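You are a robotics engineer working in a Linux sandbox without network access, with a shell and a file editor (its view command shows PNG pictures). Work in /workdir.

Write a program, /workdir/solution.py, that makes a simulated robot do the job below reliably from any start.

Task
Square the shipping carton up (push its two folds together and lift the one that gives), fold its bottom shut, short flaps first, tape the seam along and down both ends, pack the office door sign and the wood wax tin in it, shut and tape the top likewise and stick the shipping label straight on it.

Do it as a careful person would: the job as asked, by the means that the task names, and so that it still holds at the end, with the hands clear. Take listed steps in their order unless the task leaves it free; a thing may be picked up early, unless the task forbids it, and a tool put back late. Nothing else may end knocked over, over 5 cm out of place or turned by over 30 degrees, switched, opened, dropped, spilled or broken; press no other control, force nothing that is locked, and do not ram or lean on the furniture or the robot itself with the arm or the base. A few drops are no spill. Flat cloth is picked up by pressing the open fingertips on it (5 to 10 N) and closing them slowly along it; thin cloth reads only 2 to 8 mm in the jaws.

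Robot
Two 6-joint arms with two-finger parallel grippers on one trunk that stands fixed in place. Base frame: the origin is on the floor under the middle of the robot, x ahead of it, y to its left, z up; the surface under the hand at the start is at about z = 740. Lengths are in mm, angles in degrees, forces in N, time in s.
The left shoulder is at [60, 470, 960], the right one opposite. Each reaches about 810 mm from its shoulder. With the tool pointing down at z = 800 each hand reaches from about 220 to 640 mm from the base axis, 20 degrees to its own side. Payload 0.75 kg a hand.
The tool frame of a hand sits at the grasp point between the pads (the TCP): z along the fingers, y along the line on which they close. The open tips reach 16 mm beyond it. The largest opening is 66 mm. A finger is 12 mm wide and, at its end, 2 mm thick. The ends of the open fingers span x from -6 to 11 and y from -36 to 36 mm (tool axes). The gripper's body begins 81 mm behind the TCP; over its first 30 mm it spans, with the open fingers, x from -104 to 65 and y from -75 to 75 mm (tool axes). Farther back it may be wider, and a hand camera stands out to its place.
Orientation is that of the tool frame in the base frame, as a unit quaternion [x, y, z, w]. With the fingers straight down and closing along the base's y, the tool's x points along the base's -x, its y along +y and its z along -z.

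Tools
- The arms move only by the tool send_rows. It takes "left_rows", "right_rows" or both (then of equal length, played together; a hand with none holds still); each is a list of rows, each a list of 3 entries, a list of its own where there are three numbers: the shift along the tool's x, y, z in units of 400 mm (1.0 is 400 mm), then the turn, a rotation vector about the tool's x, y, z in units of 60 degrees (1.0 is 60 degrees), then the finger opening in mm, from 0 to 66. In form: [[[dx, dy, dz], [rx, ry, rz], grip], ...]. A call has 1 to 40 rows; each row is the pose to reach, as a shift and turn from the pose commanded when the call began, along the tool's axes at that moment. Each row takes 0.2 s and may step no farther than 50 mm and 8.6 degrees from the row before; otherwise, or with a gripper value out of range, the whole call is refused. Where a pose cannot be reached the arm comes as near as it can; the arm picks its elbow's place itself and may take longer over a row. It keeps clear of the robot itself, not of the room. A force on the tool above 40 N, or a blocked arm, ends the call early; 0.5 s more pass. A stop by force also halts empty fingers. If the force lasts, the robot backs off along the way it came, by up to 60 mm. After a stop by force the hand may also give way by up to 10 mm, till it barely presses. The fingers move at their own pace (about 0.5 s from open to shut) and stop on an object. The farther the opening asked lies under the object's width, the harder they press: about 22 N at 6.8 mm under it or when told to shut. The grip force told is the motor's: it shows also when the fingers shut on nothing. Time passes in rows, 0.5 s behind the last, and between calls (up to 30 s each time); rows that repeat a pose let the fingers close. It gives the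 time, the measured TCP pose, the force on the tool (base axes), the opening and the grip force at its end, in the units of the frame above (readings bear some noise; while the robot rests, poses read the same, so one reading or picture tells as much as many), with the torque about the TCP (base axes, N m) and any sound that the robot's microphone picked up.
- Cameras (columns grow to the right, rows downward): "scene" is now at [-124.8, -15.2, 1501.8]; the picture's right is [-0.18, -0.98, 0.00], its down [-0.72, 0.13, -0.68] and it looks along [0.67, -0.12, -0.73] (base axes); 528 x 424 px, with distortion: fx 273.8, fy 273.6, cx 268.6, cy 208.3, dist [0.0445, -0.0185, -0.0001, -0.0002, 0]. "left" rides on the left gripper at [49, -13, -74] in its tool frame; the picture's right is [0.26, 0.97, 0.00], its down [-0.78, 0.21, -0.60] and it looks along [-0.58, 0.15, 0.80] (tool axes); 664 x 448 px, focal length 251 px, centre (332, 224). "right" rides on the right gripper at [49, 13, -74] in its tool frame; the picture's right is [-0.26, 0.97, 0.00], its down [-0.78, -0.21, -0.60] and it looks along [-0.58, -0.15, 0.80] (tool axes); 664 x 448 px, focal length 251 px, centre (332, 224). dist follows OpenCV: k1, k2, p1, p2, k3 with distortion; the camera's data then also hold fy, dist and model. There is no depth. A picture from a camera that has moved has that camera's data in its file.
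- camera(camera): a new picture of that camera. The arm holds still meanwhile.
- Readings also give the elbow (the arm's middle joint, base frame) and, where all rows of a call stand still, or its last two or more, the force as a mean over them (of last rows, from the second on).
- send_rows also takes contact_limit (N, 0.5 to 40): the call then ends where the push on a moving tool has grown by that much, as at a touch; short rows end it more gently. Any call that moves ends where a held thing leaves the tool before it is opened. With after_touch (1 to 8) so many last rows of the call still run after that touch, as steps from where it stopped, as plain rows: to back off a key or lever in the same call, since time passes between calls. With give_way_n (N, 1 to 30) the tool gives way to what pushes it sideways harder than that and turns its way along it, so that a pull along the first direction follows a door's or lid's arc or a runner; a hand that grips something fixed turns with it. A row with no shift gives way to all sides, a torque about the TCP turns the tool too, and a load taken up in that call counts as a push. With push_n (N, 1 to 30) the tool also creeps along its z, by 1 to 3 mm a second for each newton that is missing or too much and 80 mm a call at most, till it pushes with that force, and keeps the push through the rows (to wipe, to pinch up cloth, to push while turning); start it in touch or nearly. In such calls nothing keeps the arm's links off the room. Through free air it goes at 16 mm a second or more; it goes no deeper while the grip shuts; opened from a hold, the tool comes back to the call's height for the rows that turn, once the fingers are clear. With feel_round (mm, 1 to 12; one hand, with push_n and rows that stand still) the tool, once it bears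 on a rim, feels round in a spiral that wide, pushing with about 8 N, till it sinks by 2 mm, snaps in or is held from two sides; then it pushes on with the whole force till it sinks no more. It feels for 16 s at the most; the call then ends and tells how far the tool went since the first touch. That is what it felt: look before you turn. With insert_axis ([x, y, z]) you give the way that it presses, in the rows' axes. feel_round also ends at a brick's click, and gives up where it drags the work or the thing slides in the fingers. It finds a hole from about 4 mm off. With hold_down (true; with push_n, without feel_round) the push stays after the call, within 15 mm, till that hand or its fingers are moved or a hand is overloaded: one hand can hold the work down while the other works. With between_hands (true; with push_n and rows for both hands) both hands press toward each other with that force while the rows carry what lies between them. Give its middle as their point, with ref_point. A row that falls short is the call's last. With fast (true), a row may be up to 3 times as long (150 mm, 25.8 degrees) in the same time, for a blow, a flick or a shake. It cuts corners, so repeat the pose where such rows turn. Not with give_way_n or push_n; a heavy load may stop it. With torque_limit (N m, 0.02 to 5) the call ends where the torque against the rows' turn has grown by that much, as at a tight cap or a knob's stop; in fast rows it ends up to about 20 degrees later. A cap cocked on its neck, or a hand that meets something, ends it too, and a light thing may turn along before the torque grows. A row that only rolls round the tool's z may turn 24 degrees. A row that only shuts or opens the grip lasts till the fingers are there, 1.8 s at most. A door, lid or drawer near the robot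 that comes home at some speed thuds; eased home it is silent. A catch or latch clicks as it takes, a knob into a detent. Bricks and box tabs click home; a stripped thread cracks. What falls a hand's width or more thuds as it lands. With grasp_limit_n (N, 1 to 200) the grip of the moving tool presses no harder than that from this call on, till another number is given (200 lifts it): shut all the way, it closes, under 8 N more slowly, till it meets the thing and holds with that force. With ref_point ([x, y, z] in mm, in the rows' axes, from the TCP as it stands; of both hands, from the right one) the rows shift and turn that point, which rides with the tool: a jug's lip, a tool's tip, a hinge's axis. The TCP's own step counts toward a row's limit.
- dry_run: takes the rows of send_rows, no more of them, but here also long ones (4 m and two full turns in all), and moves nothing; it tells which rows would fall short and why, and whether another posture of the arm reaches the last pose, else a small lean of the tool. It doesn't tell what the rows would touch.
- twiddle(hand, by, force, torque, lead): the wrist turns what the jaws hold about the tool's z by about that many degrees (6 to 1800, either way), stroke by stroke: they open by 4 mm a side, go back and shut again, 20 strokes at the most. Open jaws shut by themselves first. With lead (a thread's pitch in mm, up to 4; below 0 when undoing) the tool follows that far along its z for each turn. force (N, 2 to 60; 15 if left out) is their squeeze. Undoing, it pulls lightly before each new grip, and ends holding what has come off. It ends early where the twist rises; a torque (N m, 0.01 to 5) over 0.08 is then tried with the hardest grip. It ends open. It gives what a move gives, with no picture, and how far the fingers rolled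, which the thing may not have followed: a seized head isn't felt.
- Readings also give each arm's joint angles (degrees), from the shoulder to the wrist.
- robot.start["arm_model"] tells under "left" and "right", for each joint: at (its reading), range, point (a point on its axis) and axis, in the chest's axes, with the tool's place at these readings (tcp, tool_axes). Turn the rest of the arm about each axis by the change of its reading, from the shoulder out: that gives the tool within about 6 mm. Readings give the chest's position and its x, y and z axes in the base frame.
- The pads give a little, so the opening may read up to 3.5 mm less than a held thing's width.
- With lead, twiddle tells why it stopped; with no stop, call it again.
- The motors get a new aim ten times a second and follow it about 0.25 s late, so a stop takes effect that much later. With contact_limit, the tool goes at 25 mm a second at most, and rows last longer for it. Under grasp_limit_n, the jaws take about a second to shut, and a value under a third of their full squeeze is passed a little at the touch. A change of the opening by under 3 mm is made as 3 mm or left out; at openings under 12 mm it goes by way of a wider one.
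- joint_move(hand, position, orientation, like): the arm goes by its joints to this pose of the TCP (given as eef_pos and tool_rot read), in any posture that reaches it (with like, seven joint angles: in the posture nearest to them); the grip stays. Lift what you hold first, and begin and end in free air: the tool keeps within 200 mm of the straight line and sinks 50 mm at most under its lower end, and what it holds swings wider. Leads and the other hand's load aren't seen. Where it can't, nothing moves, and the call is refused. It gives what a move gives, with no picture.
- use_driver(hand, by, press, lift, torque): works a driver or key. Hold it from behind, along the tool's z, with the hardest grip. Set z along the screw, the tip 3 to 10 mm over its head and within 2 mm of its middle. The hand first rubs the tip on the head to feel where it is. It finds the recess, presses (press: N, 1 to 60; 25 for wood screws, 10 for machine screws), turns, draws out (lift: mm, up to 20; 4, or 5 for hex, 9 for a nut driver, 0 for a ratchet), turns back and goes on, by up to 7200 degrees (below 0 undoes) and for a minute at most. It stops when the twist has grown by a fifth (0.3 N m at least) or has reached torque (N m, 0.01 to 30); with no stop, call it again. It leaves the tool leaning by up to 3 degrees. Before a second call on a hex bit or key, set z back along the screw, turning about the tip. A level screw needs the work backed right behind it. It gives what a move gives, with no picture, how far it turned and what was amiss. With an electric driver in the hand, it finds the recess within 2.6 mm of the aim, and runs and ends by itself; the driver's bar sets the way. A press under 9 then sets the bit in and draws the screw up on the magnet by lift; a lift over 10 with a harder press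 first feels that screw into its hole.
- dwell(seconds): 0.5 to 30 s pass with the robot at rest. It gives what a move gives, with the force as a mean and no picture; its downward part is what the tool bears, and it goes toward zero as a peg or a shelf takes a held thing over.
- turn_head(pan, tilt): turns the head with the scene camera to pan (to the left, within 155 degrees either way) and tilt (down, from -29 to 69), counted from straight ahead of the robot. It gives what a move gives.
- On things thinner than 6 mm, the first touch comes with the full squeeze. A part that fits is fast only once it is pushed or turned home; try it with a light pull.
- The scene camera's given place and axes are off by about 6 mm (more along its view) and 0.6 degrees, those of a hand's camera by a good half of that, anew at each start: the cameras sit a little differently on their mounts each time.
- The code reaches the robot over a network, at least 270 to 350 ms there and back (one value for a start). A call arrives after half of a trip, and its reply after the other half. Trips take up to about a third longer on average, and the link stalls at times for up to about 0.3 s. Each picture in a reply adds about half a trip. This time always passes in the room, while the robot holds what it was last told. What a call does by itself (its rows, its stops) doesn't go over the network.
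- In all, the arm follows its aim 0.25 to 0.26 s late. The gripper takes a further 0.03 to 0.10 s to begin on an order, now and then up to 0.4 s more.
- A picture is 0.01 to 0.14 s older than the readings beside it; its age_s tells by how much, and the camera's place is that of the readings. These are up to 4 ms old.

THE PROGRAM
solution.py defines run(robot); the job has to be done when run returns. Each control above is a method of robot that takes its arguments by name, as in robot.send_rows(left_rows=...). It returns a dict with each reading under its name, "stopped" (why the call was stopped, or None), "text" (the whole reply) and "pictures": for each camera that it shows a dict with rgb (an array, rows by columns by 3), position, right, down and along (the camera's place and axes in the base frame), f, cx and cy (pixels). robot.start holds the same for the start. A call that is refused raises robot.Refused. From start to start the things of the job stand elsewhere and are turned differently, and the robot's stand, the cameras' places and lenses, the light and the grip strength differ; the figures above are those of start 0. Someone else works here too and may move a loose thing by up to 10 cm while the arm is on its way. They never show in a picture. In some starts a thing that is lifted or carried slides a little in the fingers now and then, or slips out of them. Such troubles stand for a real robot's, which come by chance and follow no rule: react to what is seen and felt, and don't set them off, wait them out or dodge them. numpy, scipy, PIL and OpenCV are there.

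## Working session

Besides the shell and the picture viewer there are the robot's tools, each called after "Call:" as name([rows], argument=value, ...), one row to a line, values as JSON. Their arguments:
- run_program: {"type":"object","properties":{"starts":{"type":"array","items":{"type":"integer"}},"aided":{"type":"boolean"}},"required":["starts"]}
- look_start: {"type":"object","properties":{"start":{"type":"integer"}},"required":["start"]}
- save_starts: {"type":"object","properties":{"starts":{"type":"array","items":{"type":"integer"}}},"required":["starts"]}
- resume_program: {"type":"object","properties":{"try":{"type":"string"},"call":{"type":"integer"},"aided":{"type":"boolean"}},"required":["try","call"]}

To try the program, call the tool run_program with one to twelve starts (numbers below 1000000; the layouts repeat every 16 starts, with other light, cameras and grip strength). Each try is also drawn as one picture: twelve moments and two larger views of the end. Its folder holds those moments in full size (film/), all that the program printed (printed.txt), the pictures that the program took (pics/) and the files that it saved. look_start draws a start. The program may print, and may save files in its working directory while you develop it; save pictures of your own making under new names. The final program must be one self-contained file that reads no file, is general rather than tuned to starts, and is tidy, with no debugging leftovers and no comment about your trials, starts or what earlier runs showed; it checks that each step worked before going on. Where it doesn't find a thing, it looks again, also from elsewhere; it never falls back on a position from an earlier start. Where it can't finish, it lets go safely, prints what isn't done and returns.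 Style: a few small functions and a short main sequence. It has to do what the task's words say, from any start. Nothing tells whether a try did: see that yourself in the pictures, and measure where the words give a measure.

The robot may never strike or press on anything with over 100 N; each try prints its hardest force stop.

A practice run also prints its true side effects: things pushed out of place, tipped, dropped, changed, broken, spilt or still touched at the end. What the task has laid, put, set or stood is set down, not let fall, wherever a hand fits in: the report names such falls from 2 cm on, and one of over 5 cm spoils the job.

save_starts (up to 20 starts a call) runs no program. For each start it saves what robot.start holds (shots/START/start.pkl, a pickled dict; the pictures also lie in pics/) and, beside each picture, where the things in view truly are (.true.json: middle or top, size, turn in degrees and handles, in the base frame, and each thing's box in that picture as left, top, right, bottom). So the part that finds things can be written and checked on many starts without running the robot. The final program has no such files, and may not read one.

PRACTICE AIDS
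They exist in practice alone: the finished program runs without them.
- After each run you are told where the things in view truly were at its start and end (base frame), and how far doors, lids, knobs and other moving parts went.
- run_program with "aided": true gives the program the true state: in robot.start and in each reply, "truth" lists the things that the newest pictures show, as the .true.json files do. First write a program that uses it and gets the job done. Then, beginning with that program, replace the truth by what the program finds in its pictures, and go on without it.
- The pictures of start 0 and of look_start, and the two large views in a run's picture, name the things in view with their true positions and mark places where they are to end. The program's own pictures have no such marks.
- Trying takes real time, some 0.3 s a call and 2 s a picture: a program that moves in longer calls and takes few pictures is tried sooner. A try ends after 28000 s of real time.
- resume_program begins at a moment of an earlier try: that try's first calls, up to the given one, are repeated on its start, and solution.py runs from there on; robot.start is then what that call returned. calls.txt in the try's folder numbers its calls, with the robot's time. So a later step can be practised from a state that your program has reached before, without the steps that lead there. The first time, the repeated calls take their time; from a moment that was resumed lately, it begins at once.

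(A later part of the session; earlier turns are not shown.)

```bash
cd /workdir; sed -n 295,335p dev/job.py; cat dev/core.py dev/motion.py
```

```text
    bot.settle(*HANDS, tolerance=3, tries=2)
    bot.move(**together(clamp(start, -25, 7, 0), clamp(start, -25, 7, 0, 11)), step=6, hold=1)
    bot.move(**together(clamp(start.raised(40), -25, 7, 0, 11), clamp(high, -25, 7, 0, 11)), step=15, turn=4)
    bot.move(**together(*[clamp(high, roll, 7, 0, 11) for roll in range(-15, 156, 10)]), turn=5)
    bot.move(**clamp(goal.raised(25), 155, 7, 0, 11), step=15)
    bot.move(**clamp(goal.raised(-14), 155, 7, 0, 11), step=4)
    bot.move(**together(clamp(goal, 155, 7, 0), clamp(goal.raised(8), 155, 7, 25)), step=8)
    bot.move(**clamp(goal.raised(180), 155, 30, 70))


def turn_over(bot, bench):
    """Sets the carton on its taped bottom. Either way up it has the same outline, so the tape tells."""
    x = max(320, bench.edge + 70)
    goal = Pose(x, max(.7 * x - 275, bench.gun.outline()[:, 1].max() + 320), -90)
    bench.carton((inverted, SHUT))
    if bench.taped() > .5:
        bring(bot, bench, goal, inverted, SHUT)
        roll_over(bot, bench, goal)
        bench.box = goal
        bench.carton((inverted, SHUT))
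        check(bench.taped() < .5, 'the carton has not turned over')
    bench.carton((upright, OPEN))


# ---------------------------------------------------------------- the flaps

def leaning(box, hand, lean):
    """Tool axes that lean back along the carton toward the hand's side, closing across it, camera up."""
    return frame(-Z * cos(lean) - box.u * MIRROR[hand] * sin(lean), box.v * MIRROR[hand])


def on_long_flaps(box, angle, side, radius=58, push=0):
    """Both hands' shut fingertips on the outside (side 1) or inside (-1) of the long flaps, folded in by that angle."""
    v, z = 75 - radius * sin(angle) + 6 * side * cos(angle), radius * cos(angle) + 5 * side * sin(angle)
    lean, apart = np.interp(v, (20, 35, 65), (42, 35, 25)) + max(z - 55, 0) / 4, np.interp(v, (20, 35), (12, 0))
    inward, down = box.v * cos(min(angle, 90)), -Z * sin(min(angle, 90))
    return {h: reaching(h, box(apart * MIRROR[h], -v * MIRROR[h], z - 4), leaning(box, h, lean), 0,
                        force=(inward * MIRROR[h] + down) * push * side) for h in HANDS}


def spread_flaps(bot, bench, shape):
import cv2
import numpy as np
from scipy.ndimage import gaussian_filter1d, map_coordinates
from scipy.spatial.transform import Rotation

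HANDS = ('left', 'right')
X, Y, Z = np.eye(3)
TABLE = 740.0
TIP = 16.0


class Trouble(Exception):
    """A step did not work."""


def check(condition, complaint):
    if not condition:
        raise Trouble(complaint)


# ---------------------------------------------------------------- geometry

def V(*a):
    return np.array(a, float)


def norm(v):
    return float(np.linalg.norm(v))


def unit(v):
    return np.asarray(v, float) / norm(v)


def cos(deg):
    return np.cos(np.radians(deg))


def sin(deg):
    return np.sin(np.radians(deg))


def wrap(deg, period=360):
    return (deg + period / 2) % period - period / 2


def heading(v):
    return float(np.degrees(np.arctan2(v[1], v[0])))


def bearing(deg):
    return V(cos(deg), sin(deg), 0)


def turn_by(vec):
    return cv2.Rodrigues(np.radians(np.asarray(vec, float)))[0]


def turn_of(R):
    return np.degrees(Rotation.from_matrix(R).as_rotvec())


def rot(axis, deg):
    return turn_by(unit(axis) * deg)


def frame(z, y):
    """Tool axes with the fingers along z, closing as nearly along y as can be."""
    z = unit(z)
    y = unit(y - z * (y @ z))
    return np.column_stack([np.cross(y, z), y, z])


class Pose:
    """A place with level axes: u at the heading yaw, v to its left, z up."""

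    def __init__(self, x, y, yaw, z=TABLE):
        self.o, self.yaw = V(x, y, z), float(yaw)
        self.u, self.v = bearing(yaw), bearing(yaw + 90)

    def __call__(self, u, v=0.0, z=0.0):
        return self.o + self.u * u + self.v * v + Z * z

    @property
    def values(self):
        return V(*self.o[:2], self.yaw)

    def at(self, z):
        return Pose(*self.values, z)

    def raised(self, by):
        return self.at(self.o[2] + by)

    def toward(self, other, t):
        x, y, z = self.o + (other.o - self.o) * t
        return Pose(x, y, self.yaw + (other.yaw - self.yaw) * t, z)

    def near(self, other, mm, degrees):
        return norm((self.o - other.o)[:2]) < mm and abs(wrap(self.yaw - other.yaw, 180)) < degrees

    def local(self, points):
        return (np.asarray(points) - self.o) @ np.column_stack([self.u, self.v, Z])

    def outline(self, u0, u1, v0, v1):
        corners = [self(u0, v0), self(u1, v0), self(u1, v1), self(u0, v1), self(u0, v0)]
        return np.vstack([np.linspace(a, b, int(norm(b - a) / 15) + 2) for a, b in zip(corners, corners[1:])])

    def gap(self, points, u0, u1, v0, v1):
        """Distance of the nearest point from a rectangle; negative inside."""
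        u, v = self.local(points).T[:2]
        du, dv = np.maximum(u0 - u, u - u1), np.maximum(v0 - v, v - v1)
        return float((np.hypot(np.maximum(du, 0), np.maximum(dv, 0)) + np.minimum(np.maximum(du, dv), 0)).min())


# ---------------------------------------------------------------- arm model

SHOULDER = {'left': V(60, 470, 960), 'right': V(60, -470, 960)}
MIRROR = {'left': -1, 'right': 1}
FLANGE = frame(X, Y)
REACH = 602.0
STIFFNESS = V(1.5, 4.5, 3.5, 1.0, 2.5, 0.2)
LOW, HIGH = V(-170, -100, 20, -172, -102, -172), V(170, 68.5, 170, 172, 123, 172)


def links(hand, q):
    """Elbow, wrist, TCP and tool axes at the joint angles q."""
    s = MIRROR[hand]
    waist = rot(Z, s * q[0])
    elbow = SHOULDER[hand] + waist @ rot(Y, q[1]) @ V(60, 0, 300)
    R = waist @ rot(Y, q[1] + q[2] - 90)
    wrist = elbow + 300 * R[:, 0]
    R = R @ rot(X, s * q[3]) @ rot(Y, q[4]) @ rot(X, s * q[5])
    return elbow, wrist, wrist + 200 * R[:, 0], R @ FLANGE


def forward(hand, q):
    return links(hand, q)[2:]


def inverse(hand, p, R, bend):
    """Joint angles for a tool pose, with the wrist bent down (bend 1) or up (-1); beyond reach, for the nearest."""
    s, w = MIRROR[hand], p - 200 * R[:, 2] - SHOULDER[hand]
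    d, upper, kink = np.clip(norm(w), 50, REACH), np.hypot(60, 300), np.arctan2(60, 300)
    q0 = heading(w)
    q1 = np.degrees(np.arctan2(norm(w[:2]), w[2]) - np.arccos((upper ** 2 + d * d - 9e4) / (2 * upper * d)) - kink)
    q2 = 180 - np.degrees(np.arccos((upper ** 2 + 9e4 - d * d) / (600 * upper)) - kink)
    M = (rot(Z, q0) @ rot(Y, q1 + q2 - 90)).T @ R @ FLANGE.T
    a, b, c = np.degrees([np.arctan2(bend * M[1, 0], -bend * M[2, 0]), np.arccos(np.clip(M[0, 0], -1, 1)),
                          np.arctan2(bend * M[0, 1], bend * M[0, 2])])
    return V(s * q0, q1, q2, s * a, bend * b, s * c)


def spare_reach(hand, p, R):
    return REACH - norm(p - 200 * R[:, 2] - SHOULDER[hand])


def ease(hand, poses):
    """How far (degrees, or twice as many mm) a path stays from the arm's limits and from a straight wrist."""
    least, last = 99.0, None
    for p, R, *_ in poses:
        q = inverse(hand, p, R, 1)
        if last is not None and np.abs(q - last).max() > 170:
            return -50
        least, last = min(least, spare_reach(hand, p, R) / 2, (q - LOW).min(), (HIGH - q).min(), q[4] - 8), q
    return least


def loaded(hand, p, R, *loads):
    """The pose to command so that the soft arm stands at (p, R) while it exerts these (force, point) loads."""
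    q, torque = inverse(hand, p, R, 1), np.zeros(6)
    p, R = forward(hand, q)
    for k, nudge in enumerate(np.eye(6) * .1):
        p2, R2 = forward(hand, q + nudge)
        torque[k] = sum(force @ (p2 + R2 @ R.T @ (point - p) - point) for force, point in loads) / np.radians(100)
    return forward(hand, q + torque / STIFFNESS)


def reaching(hand, point, R, grip=None, ahead=TIP, force=None):
    """The waypoint with the fingertips at the point, exerting that force. Far out, the hand leans to its shoulder."""
    for _ in range(30):
        if spare_reach(hand, point - ahead * R[:, 2], R) > 14:
            break
        R = rot(np.cross(R[:, 2], point - SHOULDER[hand]), 1) @ R
    p = point - ahead * R[:, 2]
    return (p, R, grip) if force is None else (*loaded(hand, p, R, (force, point)), grip)


# ---------------------------------------------------------------- motion

REST = {'left': (V(240, 430, 1070), rot(Y, -20) @ frame(-Z, Y)), 'right': (V(230, -490, 1070), rot(Y, -20) @ frame(-Z, Y))}


class Arm:
    """One arm. Poses are true ones: the calibrated errors are taken out on the way to the motors."""

    def __init__(self, hand, reading):
        self.hand = hand
        self.offsets, self.base, self.trim = np.zeros(6), np.zeros(3), np.zeros(6)
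        self.read(reading)
        self.adopt(self.raw)
        self.lost = True
        self.grip = float(np.clip(self.width, 0, 66))

    def read(self, reading):
        def get(name):
            return reading[self.hand + '_' + name]

        self.raw = V(*get('eef_pos')), Rotation.from_quat(get('tool_rot')).as_matrix()
        self.q = np.delete(V(*get('joint angles')), 2)
        self.force, self.width = V(*get('force')), get('width')

    @property
    def pose(self):
        p, R = forward(self.hand, self.q + self.offsets)
        return p + self.base, R

    @property
    def tip(self):
        p, R = self.pose
        return p + TIP * R[:, 2]

    def shifted(self, p, R, sign):
        """The pose with the joint offsets added or taken off. The wrist's fades out where its way is uncertain."""
        q = inverse(self.hand, p, R, 1 if self.q[4] > 0 else -1)
        return forward(self.hand, q + sign * self.offsets * V(1, 1, 1, 1, min(1, abs(q[4]) / 15), 1))

    def command(self, p, R):
        return self.shifted(p + self.trim[:3] - self.base, turn_by(self.trim[3:]) @ R, -1)

    def adopt(self, sent):
        """Takes note of a commanded pose that the robot has set by itself."""
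        p, R = self.shifted(*sent, 1)
        self.sent, self.aim = sent, (p + self.base - self.trim[:3], turn_by(-self.trim[3:]) @ R)

    def miss(self):
        p, R = self.pose
        return np.r_[self.aim[0] - p, turn_of(self.aim[1] @ R.T)]

    def arc(self, p, R, grip=None):
        """Waypoints of a move on which the tool's point goes straight, and its axes turn as the joints find easiest."""
        q0, q1 = inverse(self.hand, *self.aim, 1), inverse(self.hand, p, R, 1)
        steps = np.linspace(0, 1, int(np.abs(q1 - q0).max() / 6) + 2)[1:]
        bowed = [forward(self.hand, q0 + (q1 - q0) * t) for t in steps]
        straight = [(self.aim[0] + (p - self.aim[0]) * t, axes) for t, (_, axes) in zip(steps, bowed)]
        if ease(self.hand, [self.aim] + straight) < min(5, ease(self.hand, [self.aim]) - 2, ease(self.hand, [(p, R)]) - 2):
            straight = [(V(*b[:2], max(b[2], s[2])), axes) for (b, axes), (s, _) in zip(bowed, straight)]
        return [(*pose, grip) for pose in straight]


def between(a, b, t):
    return a[0] + (b[0] - a[0]) * t, a[1] @ turn_by(turn_of(a[1].T @ b[1]) * t)


def paced(start, poses):
    """The start and the poses, none of them farther from the one before than a row may step."""
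    path = [start]
    for pose in poses:
        steps = max(norm(pose[0] - path[-1][0]) / 49, norm(turn_of(path[-1][1].T @ pose[1])) / 7.8)
        path.append(pose if steps < 1 else between(path[-1], pose, 1 / steps))
    return path


def row(base, pose, grip):
    return [list(base[1].T @ (pose[0] - base[0]) / 400), list(turn_of(base[1].T @ pose[1]) / 60), float(grip)]


def together(*stations):
    return {hand: [station[hand] for station in stations] for hand in HANDS}


class Bot:
    def __init__(self, robot):
        self.robot, self.heard = robot, ''
        self.arms = {hand: Arm(hand, robot.start) for hand in HANDS}
        self.left, self.right = self.arms.values()
        self.errors = {'scene': np.zeros(6), 'left': np.zeros(15), 'right': np.zeros(15)}
        self.gains = {}

    def call(self, name, **args):
        try:
            reply = getattr(self.robot, name)(**args)
        except self.robot.Refused as refusal:
            raise Trouble(str(refusal)) from None
        if 'left_eef_pos' in reply:
            for arm in self.arms.values():
                arm.read(reply)
        if reply.get('stopped'):
            for arm in self.arms.values():
                if arm.hand + '_rows' not in args:
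                    arm.adopt(arm.raw)
                arm.lost = True
        self.heard += reply['text'].partition('heard:')[2].partition('\n')[0]
        return reply

    def view(self, name):
        picture = self.call('camera', camera=name)['pictures'][name]
        view = View(picture, name, self.arms[name].q if name in HANDS else None, self.errors[name], self.gains.get(name))
        self.gains[name] = view.gains
        return view

    def correct(self, errors):
        self.errors = errors
        for hand, arm in self.arms.items():
            arm.offsets, arm.base = errors[hand][6:12], errors[hand][12:]
            arm.adopt(arm.sent)

    def sample(self, paths, step, turn):
        """Cuts waypoints (place[, axes[, opening]]; None keeps one) into rows that the hands play together."""
        now = {h: (*self.arms[h].aim, self.arms[h].grip) for h in paths}
        dense = {h: [] for h in paths}
        for k in range(max(map(len, paths.values()))):
            goal = {}
            for h, path in paths.items():
                given = (*path[min(k, len(path) - 1)], None, None)
                goal[h] = tuple(old if new is None else new for old, new in zip(now[h], given))
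            n = max(max(norm(goal[h][0] - now[h][0]) / step, norm(turn_of(now[h][1].T @ goal[h][1])) / turn)
                    for h in paths)
            n = max(1, int(np.ceil(n)))
            for h in paths:
                dense[h] += [(*between(now[h], goal[h], i / n), goal[h][2]) for i in range(1, n + 1)]
            now = goal
        return dense

    def play(self, dense, options):
        """Sends one call's rows, and tells why it was stopped, if it was."""
        sent = {h: paced(self.arms[h].sent, [self.arms[h].command(p, R) for p, R, _ in d]) for h, d in dense.items()}
        rows = {h + '_rows': [row(s[0], pose, w[2]) for pose, w in zip(s[1:], dense[h])] for h, s in sent.items()}
        reply = self.call('send_rows', **rows, **options)
        stopped = reply['stopped'] or 'a pose is out of reach' * ('out of reach' in reply['text'])
        for h, s in sent.items():
            arm = self.arms[h]
            arm.grip, arm.lost = dense[h][-1][2], arm.lost or bool(stopped) or 'push_n' in options
            if 'as far along' in stopped:
                k = int(stopped.split('row ')[1].split()[0])
                line = s[k][0] - s[k - 1][0]
                arm.adopt(between(s[k - 1], s[k], (arm.raw[0] - s[k - 1][0]) @ line / max(line @ line, 1e-6)))
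            elif stopped:
                arm.adopt(arm.raw)
            else:
                arm.sent, arm.aim = s[-1], dense[h][-1][:2]
        return stopped

    def push_on(self, step=30, turn=6.5, hold=0, **args):
        """Moves the named hands through their waypoints till something stops them, and tells what did."""
        paths = {h: args.pop(h) for h in HANDS if h in args}
        dense = self.sample({h: p if isinstance(p, list) else [p] for h, p in paths.items()}, step, turn)
        dense = {h: d + d[-1:] * hold for h, d in dense.items()}
        stopped = ''
        while not stopped and next(iter(dense.values())):
            n = min(40, len(next(iter(dense.values()))))
            for h, d in dense.items():
                n = min([n] + [k for k in range(1, n) if norm(turn_of(self.arms[h].aim[1].T @ d[k][1])) > 100])
            stopped = self.play({h: d[:n] for h, d in dense.items()}, args)
            dense = {h: d[n:] for h, d in dense.items()}
        return stopped

    def move(self, **args):
        stopped = self.push_on(**args)
        check(not stopped, stopped)

    def can_follow(self, hand, path):
        """Whether the arm can fly to these waypoints and go through them without meeting the robot's body."""
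        arm = self.arms[hand]
        rows = [row(arm.sent, arm.command(p, R), arm.grip) for p, R, *_ in (arm.arc(*path[0])[::2] + path)[-40:]]
        return 'short by' not in self.call('dry_run', **{hand + '_rows': rows})['text']

    def grip(self, hold=2, **openings):
        self.move(hold=hold, **{h: (None, None, opening) for h, opening in openings.items()})

    def fly(self, **goals):
        """Moves through free air."""
        for h in goals:
            if self.arms[h].lost or self.arms[h].q[4] < 0:
                self.resync(h)
            self.arms[h].trim = np.zeros(6)
            self.arms[h].adopt(self.arms[h].sent)
        self.move(step=38, **{h: self.arms[h].arc(*goal) for h, goal in goals.items()})

    def rest(self, *hands):
        away = [h for h in hands or HANDS if self.arms[h].lost or norm(self.arms[h].aim[0] - REST[h][0]) > 1]
        if away:
            self.fly(**{h: REST[h] for h in away})

    def settle(self, *hands, tolerance=1.5, tries=3):
        """Takes out the sag and lag of the soft joints."""
        most = V(9, 9, 9, 3, 3, 3)
        for _ in range(tries):
            off = [h for h in hands if norm(self.arms[h].miss() * V(1, 1, 1, 1.5, 1.5, 1.5)) > tolerance]
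            if not off:
                return
            for h in off:
                self.arms[h].trim += np.clip(self.arms[h].miss() * V(1, 1, 1, .7, .7, .7), -most, most)
            self.move(**{h: self.arms[h].aim for h in off})

    def resync(self, hand):
        """Makes the commanded pose a known one again, with the wrist bent down."""
        arm = self.arms[hand]
        q = np.clip(inverse(hand, *arm.raw, 1), LOW + 1, HIGH - 1)
        p, R = forward(hand, q)
        try:
            self.call('joint_move', hand=hand, position=list(p), like=list(np.insert(q, 2, 0)),
                      orientation=list(Rotation.from_matrix(R).as_quat()))
        except Trouble:
            return
        arm.trim, arm.lost = np.zeros(6), False
        arm.adopt((p, R))
```

```bash
cd /workdir; cat dev/vision.py dev/bench.py
```

```text
# ---------------------------------------------------------------- vision

def level_grid(xs, ys, z):
    xs, ys = np.meshgrid(xs, ys)
    return np.dstack([xs, ys, np.full(xs.shape, z)])


TABLE_TINT = V(.865, .985, 1.15)
TABLE_TOP = level_grid(np.arange(330, 650, 5), np.arange(-500, 340, 5), TABLE).reshape(-1, 3)


class View:
    """A picture with the place and axes of its camera, and its colours."""

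    def __init__(self, picture, name, q, error, gains=None):
        self.name, self.q = name, q
        self.given = V(*picture['position']), np.column_stack([picture[way] for way in ('right', 'down', 'along')])
        self.eye, self.axes = true_camera(self, error)
        self.focal, self.centre = V(picture['f'], picture.get('fy', picture['f'])), V(picture['cx'], picture['cy'])
        self.dist = picture.get('dist', np.zeros(5))
        rgb = cv2.GaussianBlur(picture['rgb'].astype(np.float32), (0, 0), .6)
        self.gains = self.white_balance(rgb) if gains is None else gains
        r, g, b = (rgb * self.gains).astype(np.float32).transpose(2, 0, 1)
        warm, red, light = (r - b) / (r + b + 20), (r - g) / (r + g + 20), (r + g + b) / 3
        rosy, table = (r - 2 * g + b) / (r + g + 30), (warm < -.05) & (light > 35)
        bare = self.at(light, TABLE_TOP)[self.at(table, TABLE_TOP) > .9]
        usual = np.median(bare) if len(bare) > 50 else 120
        white = (light > min(1.35 * usual, 225)) & (abs(warm) < .09)
        self.warm, self.light, self.table = warm, light, table
        self.colours = {
            'card': (r - b, (warm > .07) & (red < .2), table),
            'wood': (r - b, (warm > .12) & (red > .15) & (red < .33), table),
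            'gun': (r - b, (warm > .2) & (red > .17), warm < .15),
            'red': (rosy * 200, rosy > .19, rosy < .19),
            'lid': (g - b, (warm > .01) & (red < .085) & (light > .9 * usual), warm < .01),
            'paper': (light, white, ~white & (warm < .2)),
        }

    def white_balance(self, rgb):
        """The gains that give the bluest part of the table top its known tint."""
        seen = np.column_stack([self.at(rgb[..., k], TABLE_TOP) for k in range(3)])
        seen = seen[(seen.sum(1) > 150) & (seen.max(1) < 245)]
        if len(seen) < 100:
            return np.ones(3)
        warm = seen[:, 0] / seen[:, 2]
        tint = np.median(seen[warm < np.percentile(warm, 45)], 0)
        return np.clip(TABLE_TINT * tint.mean() / tint, .85, 1.15)

    def sees(self, points):
        return (points - self.eye) @ self.axes

    def pixels(self, seen):
        xy = seen[..., :2] / np.maximum(seen[..., 2:], 1)
        r2 = np.minimum((xy ** 2).sum(-1, keepdims=True), 2.5)
        return self.centre + self.focal * xy * (1 + r2 * (self.dist[0] + r2 * (self.dist[1] + r2 * self.dist[4])))

    def sample(self, image, pixels):
        return map_coordinates(image.astype(np.float32), [pixels[..., 1], pixels[..., 0]], order=1)

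    def at(self, image, points):
        return self.sample(image, self.pixels(self.sees(points)))

    def fit(self, colour, shape, guess, spread, radii):
        x, (count,) = refine([self], colour, lambda x: [[self.sees(solid) for solid in shape(x)]], guess, spread, radii)
        return x, count

    def bears_out(self, colour, solids):
        """The share of the solids' outline that has their colour within and another beyond."""
        contrast, inside, _ = self.colours[colour]
        seen = [self.sees(solid) for solid in solids]
        weights, normals = self.outline(seen)
        within, beyond = (self.pixels(weights @ np.vstack(seen)) + normals * k for k in (-2, 2))
        falls = self.sample(contrast / (self.light + 20), within) / 2 > self.sample(contrast / (self.light + 20), beyond)
        return self.sample(inside, within) @ falls / (len(falls) + 1)

    def outline(self, solids):
        """Points on the outline of convex solids (camera axes), as weights of their corners, and the outward ways."""
        flat = [self.focal * s[:, :2] / np.maximum(s[:, 2:], 1) for s in solids]
        starts = np.cumsum([0] + [len(s) for s in solids])
        hulls, samples, normals = [], [], []
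        for s, xy, start in zip(solids, flat, starts):
            if s[:, 2].min() < 8:
                continue
            ring = cv2.convexHull(xy.astype(np.float32), returnPoints=False).ravel()
            sides = xy[np.roll(ring, -1)] - xy[ring]
            lengths = np.hypot(*sides.T)
            out = sides[:, ::-1] * V(1, -1) / np.maximum(lengths, 1e-6)[:, None]
            hulls.append((out, (out * xy[ring]).sum(1)))
            for i, j, length, n in zip(ring, np.roll(ring, -1), lengths, out):
                count = min(int(length / 2.5 + .7), 20)
                samples += [(start + i, start + j, (k + .5) / count) for k in range(count)]
                normals += [n] * count
        weights, normals = np.zeros((len(samples), starts[-1])), np.reshape(normals, (-1, 2))
        for row, (i, j, t) in zip(weights, samples):
            row[[i, j]] = 1 - t, t
        seen = weights @ np.vstack(solids)
        free = np.ones(len(seen), bool)
        for step in (.03, 3):
            probe = self.focal * seen[:, :2] / seen[:, 2:] + normals * step
            for out, limit in hulls:
                free &= (probe @ out.T - limit).max(1) > 0
        return weights[free], normals[free]

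    def edges(self, solids, colour, radius):
        """The outline's points for which the picture shows an edge nearby, their outward ways and the edges' pixels."""
        contrast, inside, outside = self.colours[colour]
        weights, normals = self.outline(solids)
        steps = np.arange(-radius - 3, radius + 3.1, .5)
        line = self.pixels(weights @ np.vstack(solids))[:, None] + normals[:, None] * steps[:, None]
        fall = -gaussian_filter1d(self.sample(contrast, line), 1.2, order=1)
        fits = (self.sample(inside, line[:, 2:-10]) > .5) & (self.sample(outside, line[:, 11:-1]) > .5)
        peak = (fall[:, 6:-6] >= fall[:, 5:-7]) & (fall[:, 6:-6] > fall[:, 7:-5])
        score = fall[:, 6:-6] * fits * peak / (1 + (steps[6:-6] / radius) ** 2)
        found = np.flatnonzero(score.max(1, initial=0) > 1)
        k = score[found].argmax(1) + 6
        before, top, after = (fall[found, k + i] for i in (-1, 0, 1))
        shift = (before - after) / (before - 2 * top + after) / 4
        return weights[found], normals[found], line[found, k] + normals[found] * shift[:, None]


def refine(views, colour, seen, guess, spread, radii):
    """Fits the values x, known to lie about spread from the guess, so that the outlines seen(x) meet the edges.

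    seen(x) gives the solids in each view's camera axes. Also returns the number of edge points met in each view.
    """
    x, spread = V(*guess), V(*spread)
    for radius in radii:
        marks = [view.edges(solids, colour, radius) for view, solids in zip(views, seen(x))]

        def offsets(x):
            return [((view.pixels(weights @ np.vstack(solids)) - pixels) * normals).sum(1)
                    for view, solids, (weights, normals, pixels) in zip(views, seen(x), marks)]

        error = np.concatenate(offsets(x))
        slopes = np.column_stack([np.concatenate(offsets(x + nudge / 100)) - error for nudge in np.diag(spread)]) * 100
        step = np.zeros(len(x))
        for scale in np.geomspace(radius, max(radius / 6, .5), 8):
            trusted = slopes.T / (1 + ((error + slopes @ step) / scale) ** 2) / max(scale, 1.5) ** 2
            step = -np.linalg.solve(trusted @ slopes + np.eye(len(x)), trusted @ error + (x - guess) / spread)
        x = x + step * spread
    return x, [int((abs(e) < 1).sum()) for e in offsets(x)]


def search(view, colour, shape, guess, reach, turns, cell=3):
    """Where, within reach of the guess (x, y, yaw, ...), the shape best covers its colour, and how well (up to 1)."""
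    _, inside, outside = view.colours[colour]
    corners = np.vstack(shape(guess))
    z = corners[:, 2].mean()

    def shadow(points):
        return (view.eye + (points - view.eye) * (z - view.eye[2]) / (points[:, 2:] - view.eye[2]))[:, :2] - guess[:2]

    size, far = int(np.hypot(*shadow(corners).T).max() / cell * 1.1) + 6, int(reach / cell)
    grid = np.arange(-size - far, size + far + 1) * cell
    score = view.at(inside * 1. - outside, level_grid(guess[0] + grid, guess[1] + grid, z))
    best = -1, guess
    for turn in turns:
        x = V(*guess[:2], guess[2] + turn, *guess[3:])
        mask = np.zeros((2 * size + 1,) * 2, np.float32)
        for solid in shape(x):
            cv2.fillConvexPoly(mask, cv2.convexHull((shadow(solid) / cell + size).round().astype(np.int32)), 1)
        stencil = 2 * mask - cv2.dilate(mask, np.ones((9, 9)))
        _, match, _, place = cv2.minMaxLoc(cv2.matchTemplate(score, stencil / abs(stencil).sum(), cv2.TM_CCORR))
        x[:2] += (V(*place) - far) * cell
        best = max(best, (match, x), key=lambda option: option[0])
    return best


# ---------------------------------------------------------------- shapes

def block(origin, *spans):
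    """The corners of a block, given as (axis, from, to) three times."""
    (a, *da), (b, *db), (c, *dc) = spans
    return np.array([origin + a * i + b * j + c * k for i in da for j in db for k in dc])


def drum(centre, radius, *heights):
    ring = np.array([bearing(a) for a in range(0, 360, 15)]) * radius * 1.005
    return np.vstack([centre + ring + Z * z for z in heights])


def carton(shear, upper, lower):
    """Walls and flaps about the carton's middle: x along its length, z along its tube.

    The flaps' angles count inward, in the order: at -y, +x, +y, -x.
    """
    long, short = X * 110, bearing(shear) * 75
    folds = [-long - short, long - short, long + short, short - long]
    solids = []
    for k in range(4):
        middle, half = (folds[k] + folds[k - 3]) / 2, (110, 75)[k % 2]
        along = (folds[k - 3] - middle) / half
        out = V(along[1], -along[0], 0)
        solids.append(block(middle, (along, -half, half), (out, 0, 4), (Z, -50.5, 50.5)))
        for up, angle in ((Z, upper[k]), (-Z, lower[k])):
            way, face = up * cos(angle) - out * sin(angle), out * cos(angle) + up * sin(angle)
            solids.append(block(middle + out * 2 + up * (50.5, 46.8)[k % 2], (along, 3 - half, half - 3), (way, 0, 76), (face, -2, 2)))
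    return solids


def placed(solids, x, z=TABLE):
    return [solid @ rot(Z, x[2]).T + V(x[0], x[1], z) for solid in solids]


def lying(x):
    """The carton on a long wall: that wall's middle and yaw, and the shear."""
    centre = V(75 * cos(x[3]), 0, 4 + 75 * sin(x[3]))
    return placed([solid @ rot(X, 90).T + centre for solid in carton(x[3], [0] * 4, [0] * 4)], x)


def flat_carton(x):
    return lying(V(*x[:3], 2))


def inverted(x):
    """The carton standing on its open flaps: middle, yaw, shear and the upper flaps' angles."""
    return placed(carton(x[3], x[4:8], [0] * 4), x, TABLE + 126.5)


def upright(x):
    """The carton on its shut bottom: middle, yaw, shear and the top flaps' angles."""
    return placed(carton(x[3], x[4:8], [90] * 4), x, TABLE + 52.5)


def sign_shape(x):
    return placed([block(0, (X, -75, 75), (Y, -22.5, 22.5), (Z, 0, 24))], x)


def tin_shape(x):
    return placed([drum(0, 24, 26)], x)


def bevelled(x0, x1, y0, y1, z0, z1):
    return np.vstack([block(0, (X, x0, x1), (Y, y0 + k, y1 - k), (Z, z0 + 3 - k, z1 - 3 + k)) for k in (0, 3)])


GUN_BODY = [drum(V(38, 8, 0), 54, -24, 25), bevelled(-151, -22, -28, -6.5, -15, 16)]
GUN_RED = [drum(V(41, 9, 0), 38.7, 21), bevelled(-152, -22, -28, -8.6, -14, 13)]


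def gun_shape(x):
    return placed(GUN_BODY, x, TABLE + 29)


def label_shape(x, z=TABLE + 75):
    return placed([block(0, (X, -57, 57), (Y, -38, 38), (Z, 0, .2))], x, z)


# ---------------------------------------------------------------- calibration

SURVEY = {'left': [(300, 230, 930), (430, 120, 1000), (270, 60, 1040), (400, 10, 900),
                   (450, 200, 920), (330, -40, 960), (260, 130, 900), (380, 90, 1060)],
          'right': [(300, -130, 930), (450, -250, 1000), (280, -330, 1040), (440, -440, 900),
                    (420, -150, 920), (330, -420, 960), (250, -230, 900), (420, -300, 1060)]}


def survey_pose(hand, k, target):
    """A pose from which the hand's camera sees the target past the fingers, rolled further for each k."""
    p = V(*SURVEY[hand][k])
    q = inverse(hand, p, frame(target - p, Y), 1)
    R = forward(hand, V(*q[:5], 42 * k - 147))[1] @ rot(Y, 12)
    return (p, R, 0) if ease(hand, [(p, R)]) > 6 else None


def true_camera(view, error):
    """Where a picture was truly taken from, given the camera's error and, for a hand's camera, its arm's."""
    eye, axes = view.given
    if view.name in HANDS:
        (p, R), (p2, R2) = forward(view.name, view.q), forward(view.name, view.q + error[6:12])
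        eye, axes = p2 + error[12:] + R2 @ R.T @ (eye - p), R2 @ R.T @ axes
    return eye + axes @ error[:3], axes @ turn_by(error[3:6])


def solve_errors(views, flat):
    """The errors of the cameras and arms that make all views agree on the flat carton, and the edge points met."""
    def errors(x):
        return {'scene': x[3:9], 'left': x[9:24], 'right': x[24:]}

    def seen(x):
        solids, cameras = flat_carton(x), [true_camera(view, errors(x)[view.name]) for view in views]
        return [[(solid - eye) @ axes for solid in solids] for eye, axes in cameras]

    spread = [30, 30, 3, 6, 6, 9, .6, .6, .6] + [3, 3, 4, .4, .4, .4, .6, .4, .4, 2.5, 2.5, 3.5, 4, 4, 3] * 2
    x, counts = refine(views, 'card', seen, np.r_[flat, np.zeros(36)], spread, (50, 35, 20, 10, 5, 3, 2))
    return errors(x), counts


# ---------------------------------------------------------------- the bench

PLATE = 185.0
TOPS = {lying: TABLE, inverted: TABLE + 181, upright: TABLE + 107}
LYING = [(lying, (shear,)) for shear in (2, 20, 40, 60, 80)]
ERECT = [(inverted, (shear, 0, 0, 0, 0)) for shear in (70, 90, 110)]
SKEW, OPEN, SPREAD, HALF = (65, 0, 0, 0, 0), (90, 0, 0, 0, 0), (90, -10, 0, -10, 0), (90, -8, 90, -8, 0)
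FOLDED, AJAR, SHUT = (90, -8, 90, -8, 90), (90, 50, 90, 50, 90), (90, 90, 90, 90, 90)


def grasp_axes(place):
    return frame(-Z * cos(14) + place.u * sin(14), place.v)


def grasp_ease(place):
    return ease('left', [(place(0, 0, 21), grasp_axes(place))])


class Thing:
    """A loose thing: its looks and bounds, the hand for it, its width in the jaws, and the part of the table to search."""

    def __init__(self, name, colour, shape, bounds, hand, width, region, turns):
        self.name, self.colour, self.shape, self.bounds = name, colour, shape, bounds
        self.hand, self.width, self.region, self.turns = hand, width, V(*region), turns
        self.place = self.home = self.axes = self.style = None
        self.held = False

    def outline(self, place=None):
        return (place or self.place).outline(*self.bounds)

    def sight(self, view, guess, reach, turns):
        """Its place, if the view shows it within reach of the guess."""
        match, x = search(view, self.colour, self.shape, guess, reach, turns if len(self.turns) > 1 else [0])
        radii = (4, 3, 2, 2) if view.name == 'scene' else (16, 8, 4, 3)
        x, count = view.fit(self.colour, self.shape, x, (15, 15, 8), radii)
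        return Pose(*x) if match > .45 and count > 10 else None

    def carried(self, place, z):
        """The hand's pose that holds it that far above a place."""
        return reaching(self.hand, place(0, 0, 21 + z), rot(Z, place.yaw) @ self.axes, ahead=0)[:2]

    def take(self, bot):
        bot.grip(**{self.hand: 0}, hold=3)
        self.held = abs(bot.arms[self.hand].width - self.width) < 5
        check(self.held, 'the %s was missed' % self.name)

    def still_held(self, bot):
        self.held = self.held and bot.arms[self.hand].width > self.width - 8
        return self.held

    def let_go(self, bot, opening):
        check(self.still_held(bot), 'the %s has slipped from the hand' % self.name)
        self.held = False
        bot.grip(**{self.hand: opening})


class Bench:
    """What is known of the table and the things on it."""

    def __init__(self, bot):
        self.bot = bot
        self.edge = self.site = self.box = self.shape = self.state = self.view = self.grip = None
        self.sign = Thing('door sign', 'wood', sign_shape, (-75, 75, -23, 23), 'left', 45, (430, 150, 0), range(-90, 90, 6))
        self.tin = Thing('wax tin', 'lid', tin_shape, (-27, 27, -27, 27), 'left', 54, (430, 150, 0), [0])
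        self.gun = Thing('tape gun', 'gun', gun_shape, (-154, 154, -62, 62), 'right', 22, (480, -520, 10), range(-80, 81, 5))
        self.label = Thing('label', 'paper', label_shape, (-57, 86, -60, 60), 'left', 0, (570, 130, 0), range(-60, 61, 5))
        self.things = self.sign, self.tin, self.gun, self.label

    def obstacles(self, *spared):
        return np.vstack([thing.outline() for thing in self.things if thing.place and thing not in spared])

    def glance(self, hand, target):
        """A picture of the target from the hand's camera, high above it."""
        away = bearing(heading(target - SHOULDER[hand]))
        R = frame(-Z * cos(20) + away * sin(20), np.cross(Z, away))
        self.bot.fly(**{hand: reaching(hand, target - away * 90 + Z * 270, R, 66)})
        return self.bot.view(hand)

    def find(self, thing, view=None):
        """Looks for a thing with the scene camera, and then with a hand's camera from several places."""
        if view is None:
            self.bot.rest()
            view = self.bot.view('scene')
        place = thing.sight(view, thing.region, 180 if thing is self.label else 290, thing.turns)
        for dx, dy in ((0, 0), (-100, 120), (100, 120), (-100, -120), (100, -120)):
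            if place is None:
                guess = thing.region + V(dx, dy, 0)
                place = thing.sight(self.glance(thing.hand, V(*guess[:2], TABLE)), guess, 140, thing.turns)
        check(place, 'the %s is not to be seen' % thing.name)
        thing.place = place
        return place

    def close_in(self, thing, hover):
        """Brings the hand to hover(place) over a thing, and follows the thing if it is not where it was."""
        for _ in range(5):
            before = thing.place
            self.bot.fly(**{thing.hand: hover(before)})
            place = thing.sight(self.bot.view(thing.hand), before.values, 120, range(-40, 41, 5))
            thing.place = place or self.find(thing)
            if place and place.near(before, 15, 8):
                return place
        raise Trouble('the %s does not stay in sight' % thing.name)

    def sight_carton(self, view, states, guess, reach, turns):
        """How well the view bears out the best of these states, and its shape and values."""
        def fitted(shape, state):
            x = search(view, 'card', shape, V(*guess, *state), reach, turns, 5)[1]
            x[2] = x[2] if shape is lying else wrap(x[2] + 60, 180) - 60
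            x = search(view, 'card', shape, x, 40, range(-10, 11, 5))[1]
            x = view.fit('card', shape, x, (15, 15, 6, 10, 15, 15, 15, 15)[:len(x)], (6, 4, 3, 2, 2))[0]
            return view.bears_out('card', shape(x)), shape, x

        return max((fitted(*state) for state in states), key=lambda option: option[0])

    def carton(self, *states, clear=True):
        """Finds the carton, in one of these states, with the hands out of the way. Gives the middle of its top."""
        if clear:
            self.bot.rest()
        view = self.view = self.bot.view('scene')
        best = self.sight_carton(view, states, self.box.values, 130, range(-40, 41, 5))
        if clear and best[0] < .75:
            wide = self.sight_carton(view, states, self.box.values, 280, range(-90, 90, 5))
            best = max(best, wide, key=lambda option: option[0])
        share, shape, x = best
        check(share > (.55 if clear else .3), 'the carton is not as it should be')
        self.shape, self.state, self.box = shape, x[3:], Pose(*x[:3], TOPS[shape])
        return self.box

    def lies_shut(self):
        """Whether the carton, as last seen, has an even top, with no dark gap or raised flap."""
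        points = np.array([self.box(u, v) for u in range(5, 96, 15) for v in (-55, -35, -15, 15, 35, 55)])
        light = self.view.at(self.view.light, points) + 1
        return np.mean(abs(np.log(light / np.median(light))) < .3) > .88

    def taped(self):
        """The share of the seam, and of the end in view, that had tape on both sides when the carton was last seen."""
        line = [self.box(u) for u in range(-105, 106, 15)]
        for end in -1, 1:
            if self.box.local(self.view.eye)[0] * end > 300:
                line += [self.box(114 * end, 0, z) for z in (-10, -20, -30)]
        warm = self.view.at(self.view.warm, np.array([[p + self.box.v * v for v in (-8, 8, -52, 52)] for p in line]))
        return np.mean(warm[:, :2].min(1) - warm[:, 2:].mean(1) > .1)

    def holds(self, thing):
        """Whether a look from above shows the thing in the open carton."""
        view = self.glance('left', self.box(0, 0, -90))
        floor = np.array([self.box(u, v, -78) for u in range(-90, 91, 4) for v in range(-56, 57, 4)])
        return view.at(view.colours[thing.colour][1], floor).mean() > thing.width * thing.bounds[1] / 50000

    def hover(self, **goals):
        """Flies to the carton, and makes sure that it is still where it was seen."""
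        self.bot.fly(**goals)
        view, x = self.bot.view('scene'), np.r_[self.box.values, self.state]
        here, around = (search(view, 'card', self.shape, x, reach, turns)[0]
                        for reach, turns in ((6, [0]), (120, range(-30, 31, 6))))
        check(here > around - .07, 'the carton has been moved')

    def free_spot(self, thing):
        """A bare place on the left of the table, clear of the work on the carton."""
        xs, ys = np.arange(150, 750, 4), np.arange(150, 600, 4)
        view = self.bot.view('scene')
        bare = view.at(view.table, level_grid(xs, ys, TABLE)) > .5
        room = cv2.distanceTransform(cv2.medianBlur(bare.astype(np.uint8), 3), cv2.DIST_L2, 3) * 4

        def clearance(spot):
            cells = ((thing.outline(spot)[:, :2] - 150) / 4).round().astype(int)
            return min(room[cells[:, 1], cells[:, 0]].min(), spot.gap(self.obstacles(thing), *thing.bounds), 36)

        def merit(spot):
            return clearance(spot) + min(grasp_ease(spot), 10) - abs(spot.o[1] - 330) / 10 - (spot.o[0] - self.edge) / 12

        spot = max((Pose(x, y, 0) for x in range(int(self.edge) + 50, 620, 10) for y in range(280, 430, 10)), key=merit)
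        check(clearance(spot) > 12, 'there is no room for the %s' % thing.name)
        return spot


def calibrate(bot, bench):
    """Looks at the flat carton from many sides, to learn the errors of the arms and the cameras."""
    bot.call('turn_head', pan=0, tilt=54)
    for hand in HANDS:
        bot.view(hand)
    bot.rest()
    views = [bot.view('scene')]
    match, flat = search(views[0], 'card', flat_carton, V(450, -120, -90), 280, range(-70, 71, 4))
    check(match > .6, 'the flat carton is not to be seen')
    for k in range(8):
        poses = {hand: survey_pose(hand, k, Pose(*flat)(75)) for hand in HANDS}
        poses = {hand: pose for hand, pose in poses.items() if pose}
        if poses:
            bot.fly(**poses)
        views += [bot.view(hand) for hand in poses]
    bot.rest()
    views.append(bot.view('scene'))
    errors, counts = solve_errors(views, flat)
    check(min(counts[0], counts[-1], np.percentile(counts, 20)) > 45, 'the views of the carton disagree')
    bot.correct(errors)
    bench.box = Pose(*flat)


def survey(bot, bench):
    """Finds the table's near edge and the things on it."""
    bot.rest()
    view, xs = bot.view('scene'), np.arange(150, 450, 2)
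    share = view.at(view.table, level_grid(xs, np.arange(-400, 341, 20), TABLE)).mean(0)
    bench.edge = float(xs[gaussian_filter1d(share, 4, order=1).argmax()])
    bench.site = Pose(max(340, bench.edge + 75), -90, -35)
    for thing in bench.things:
        bench.find(thing, view)
```

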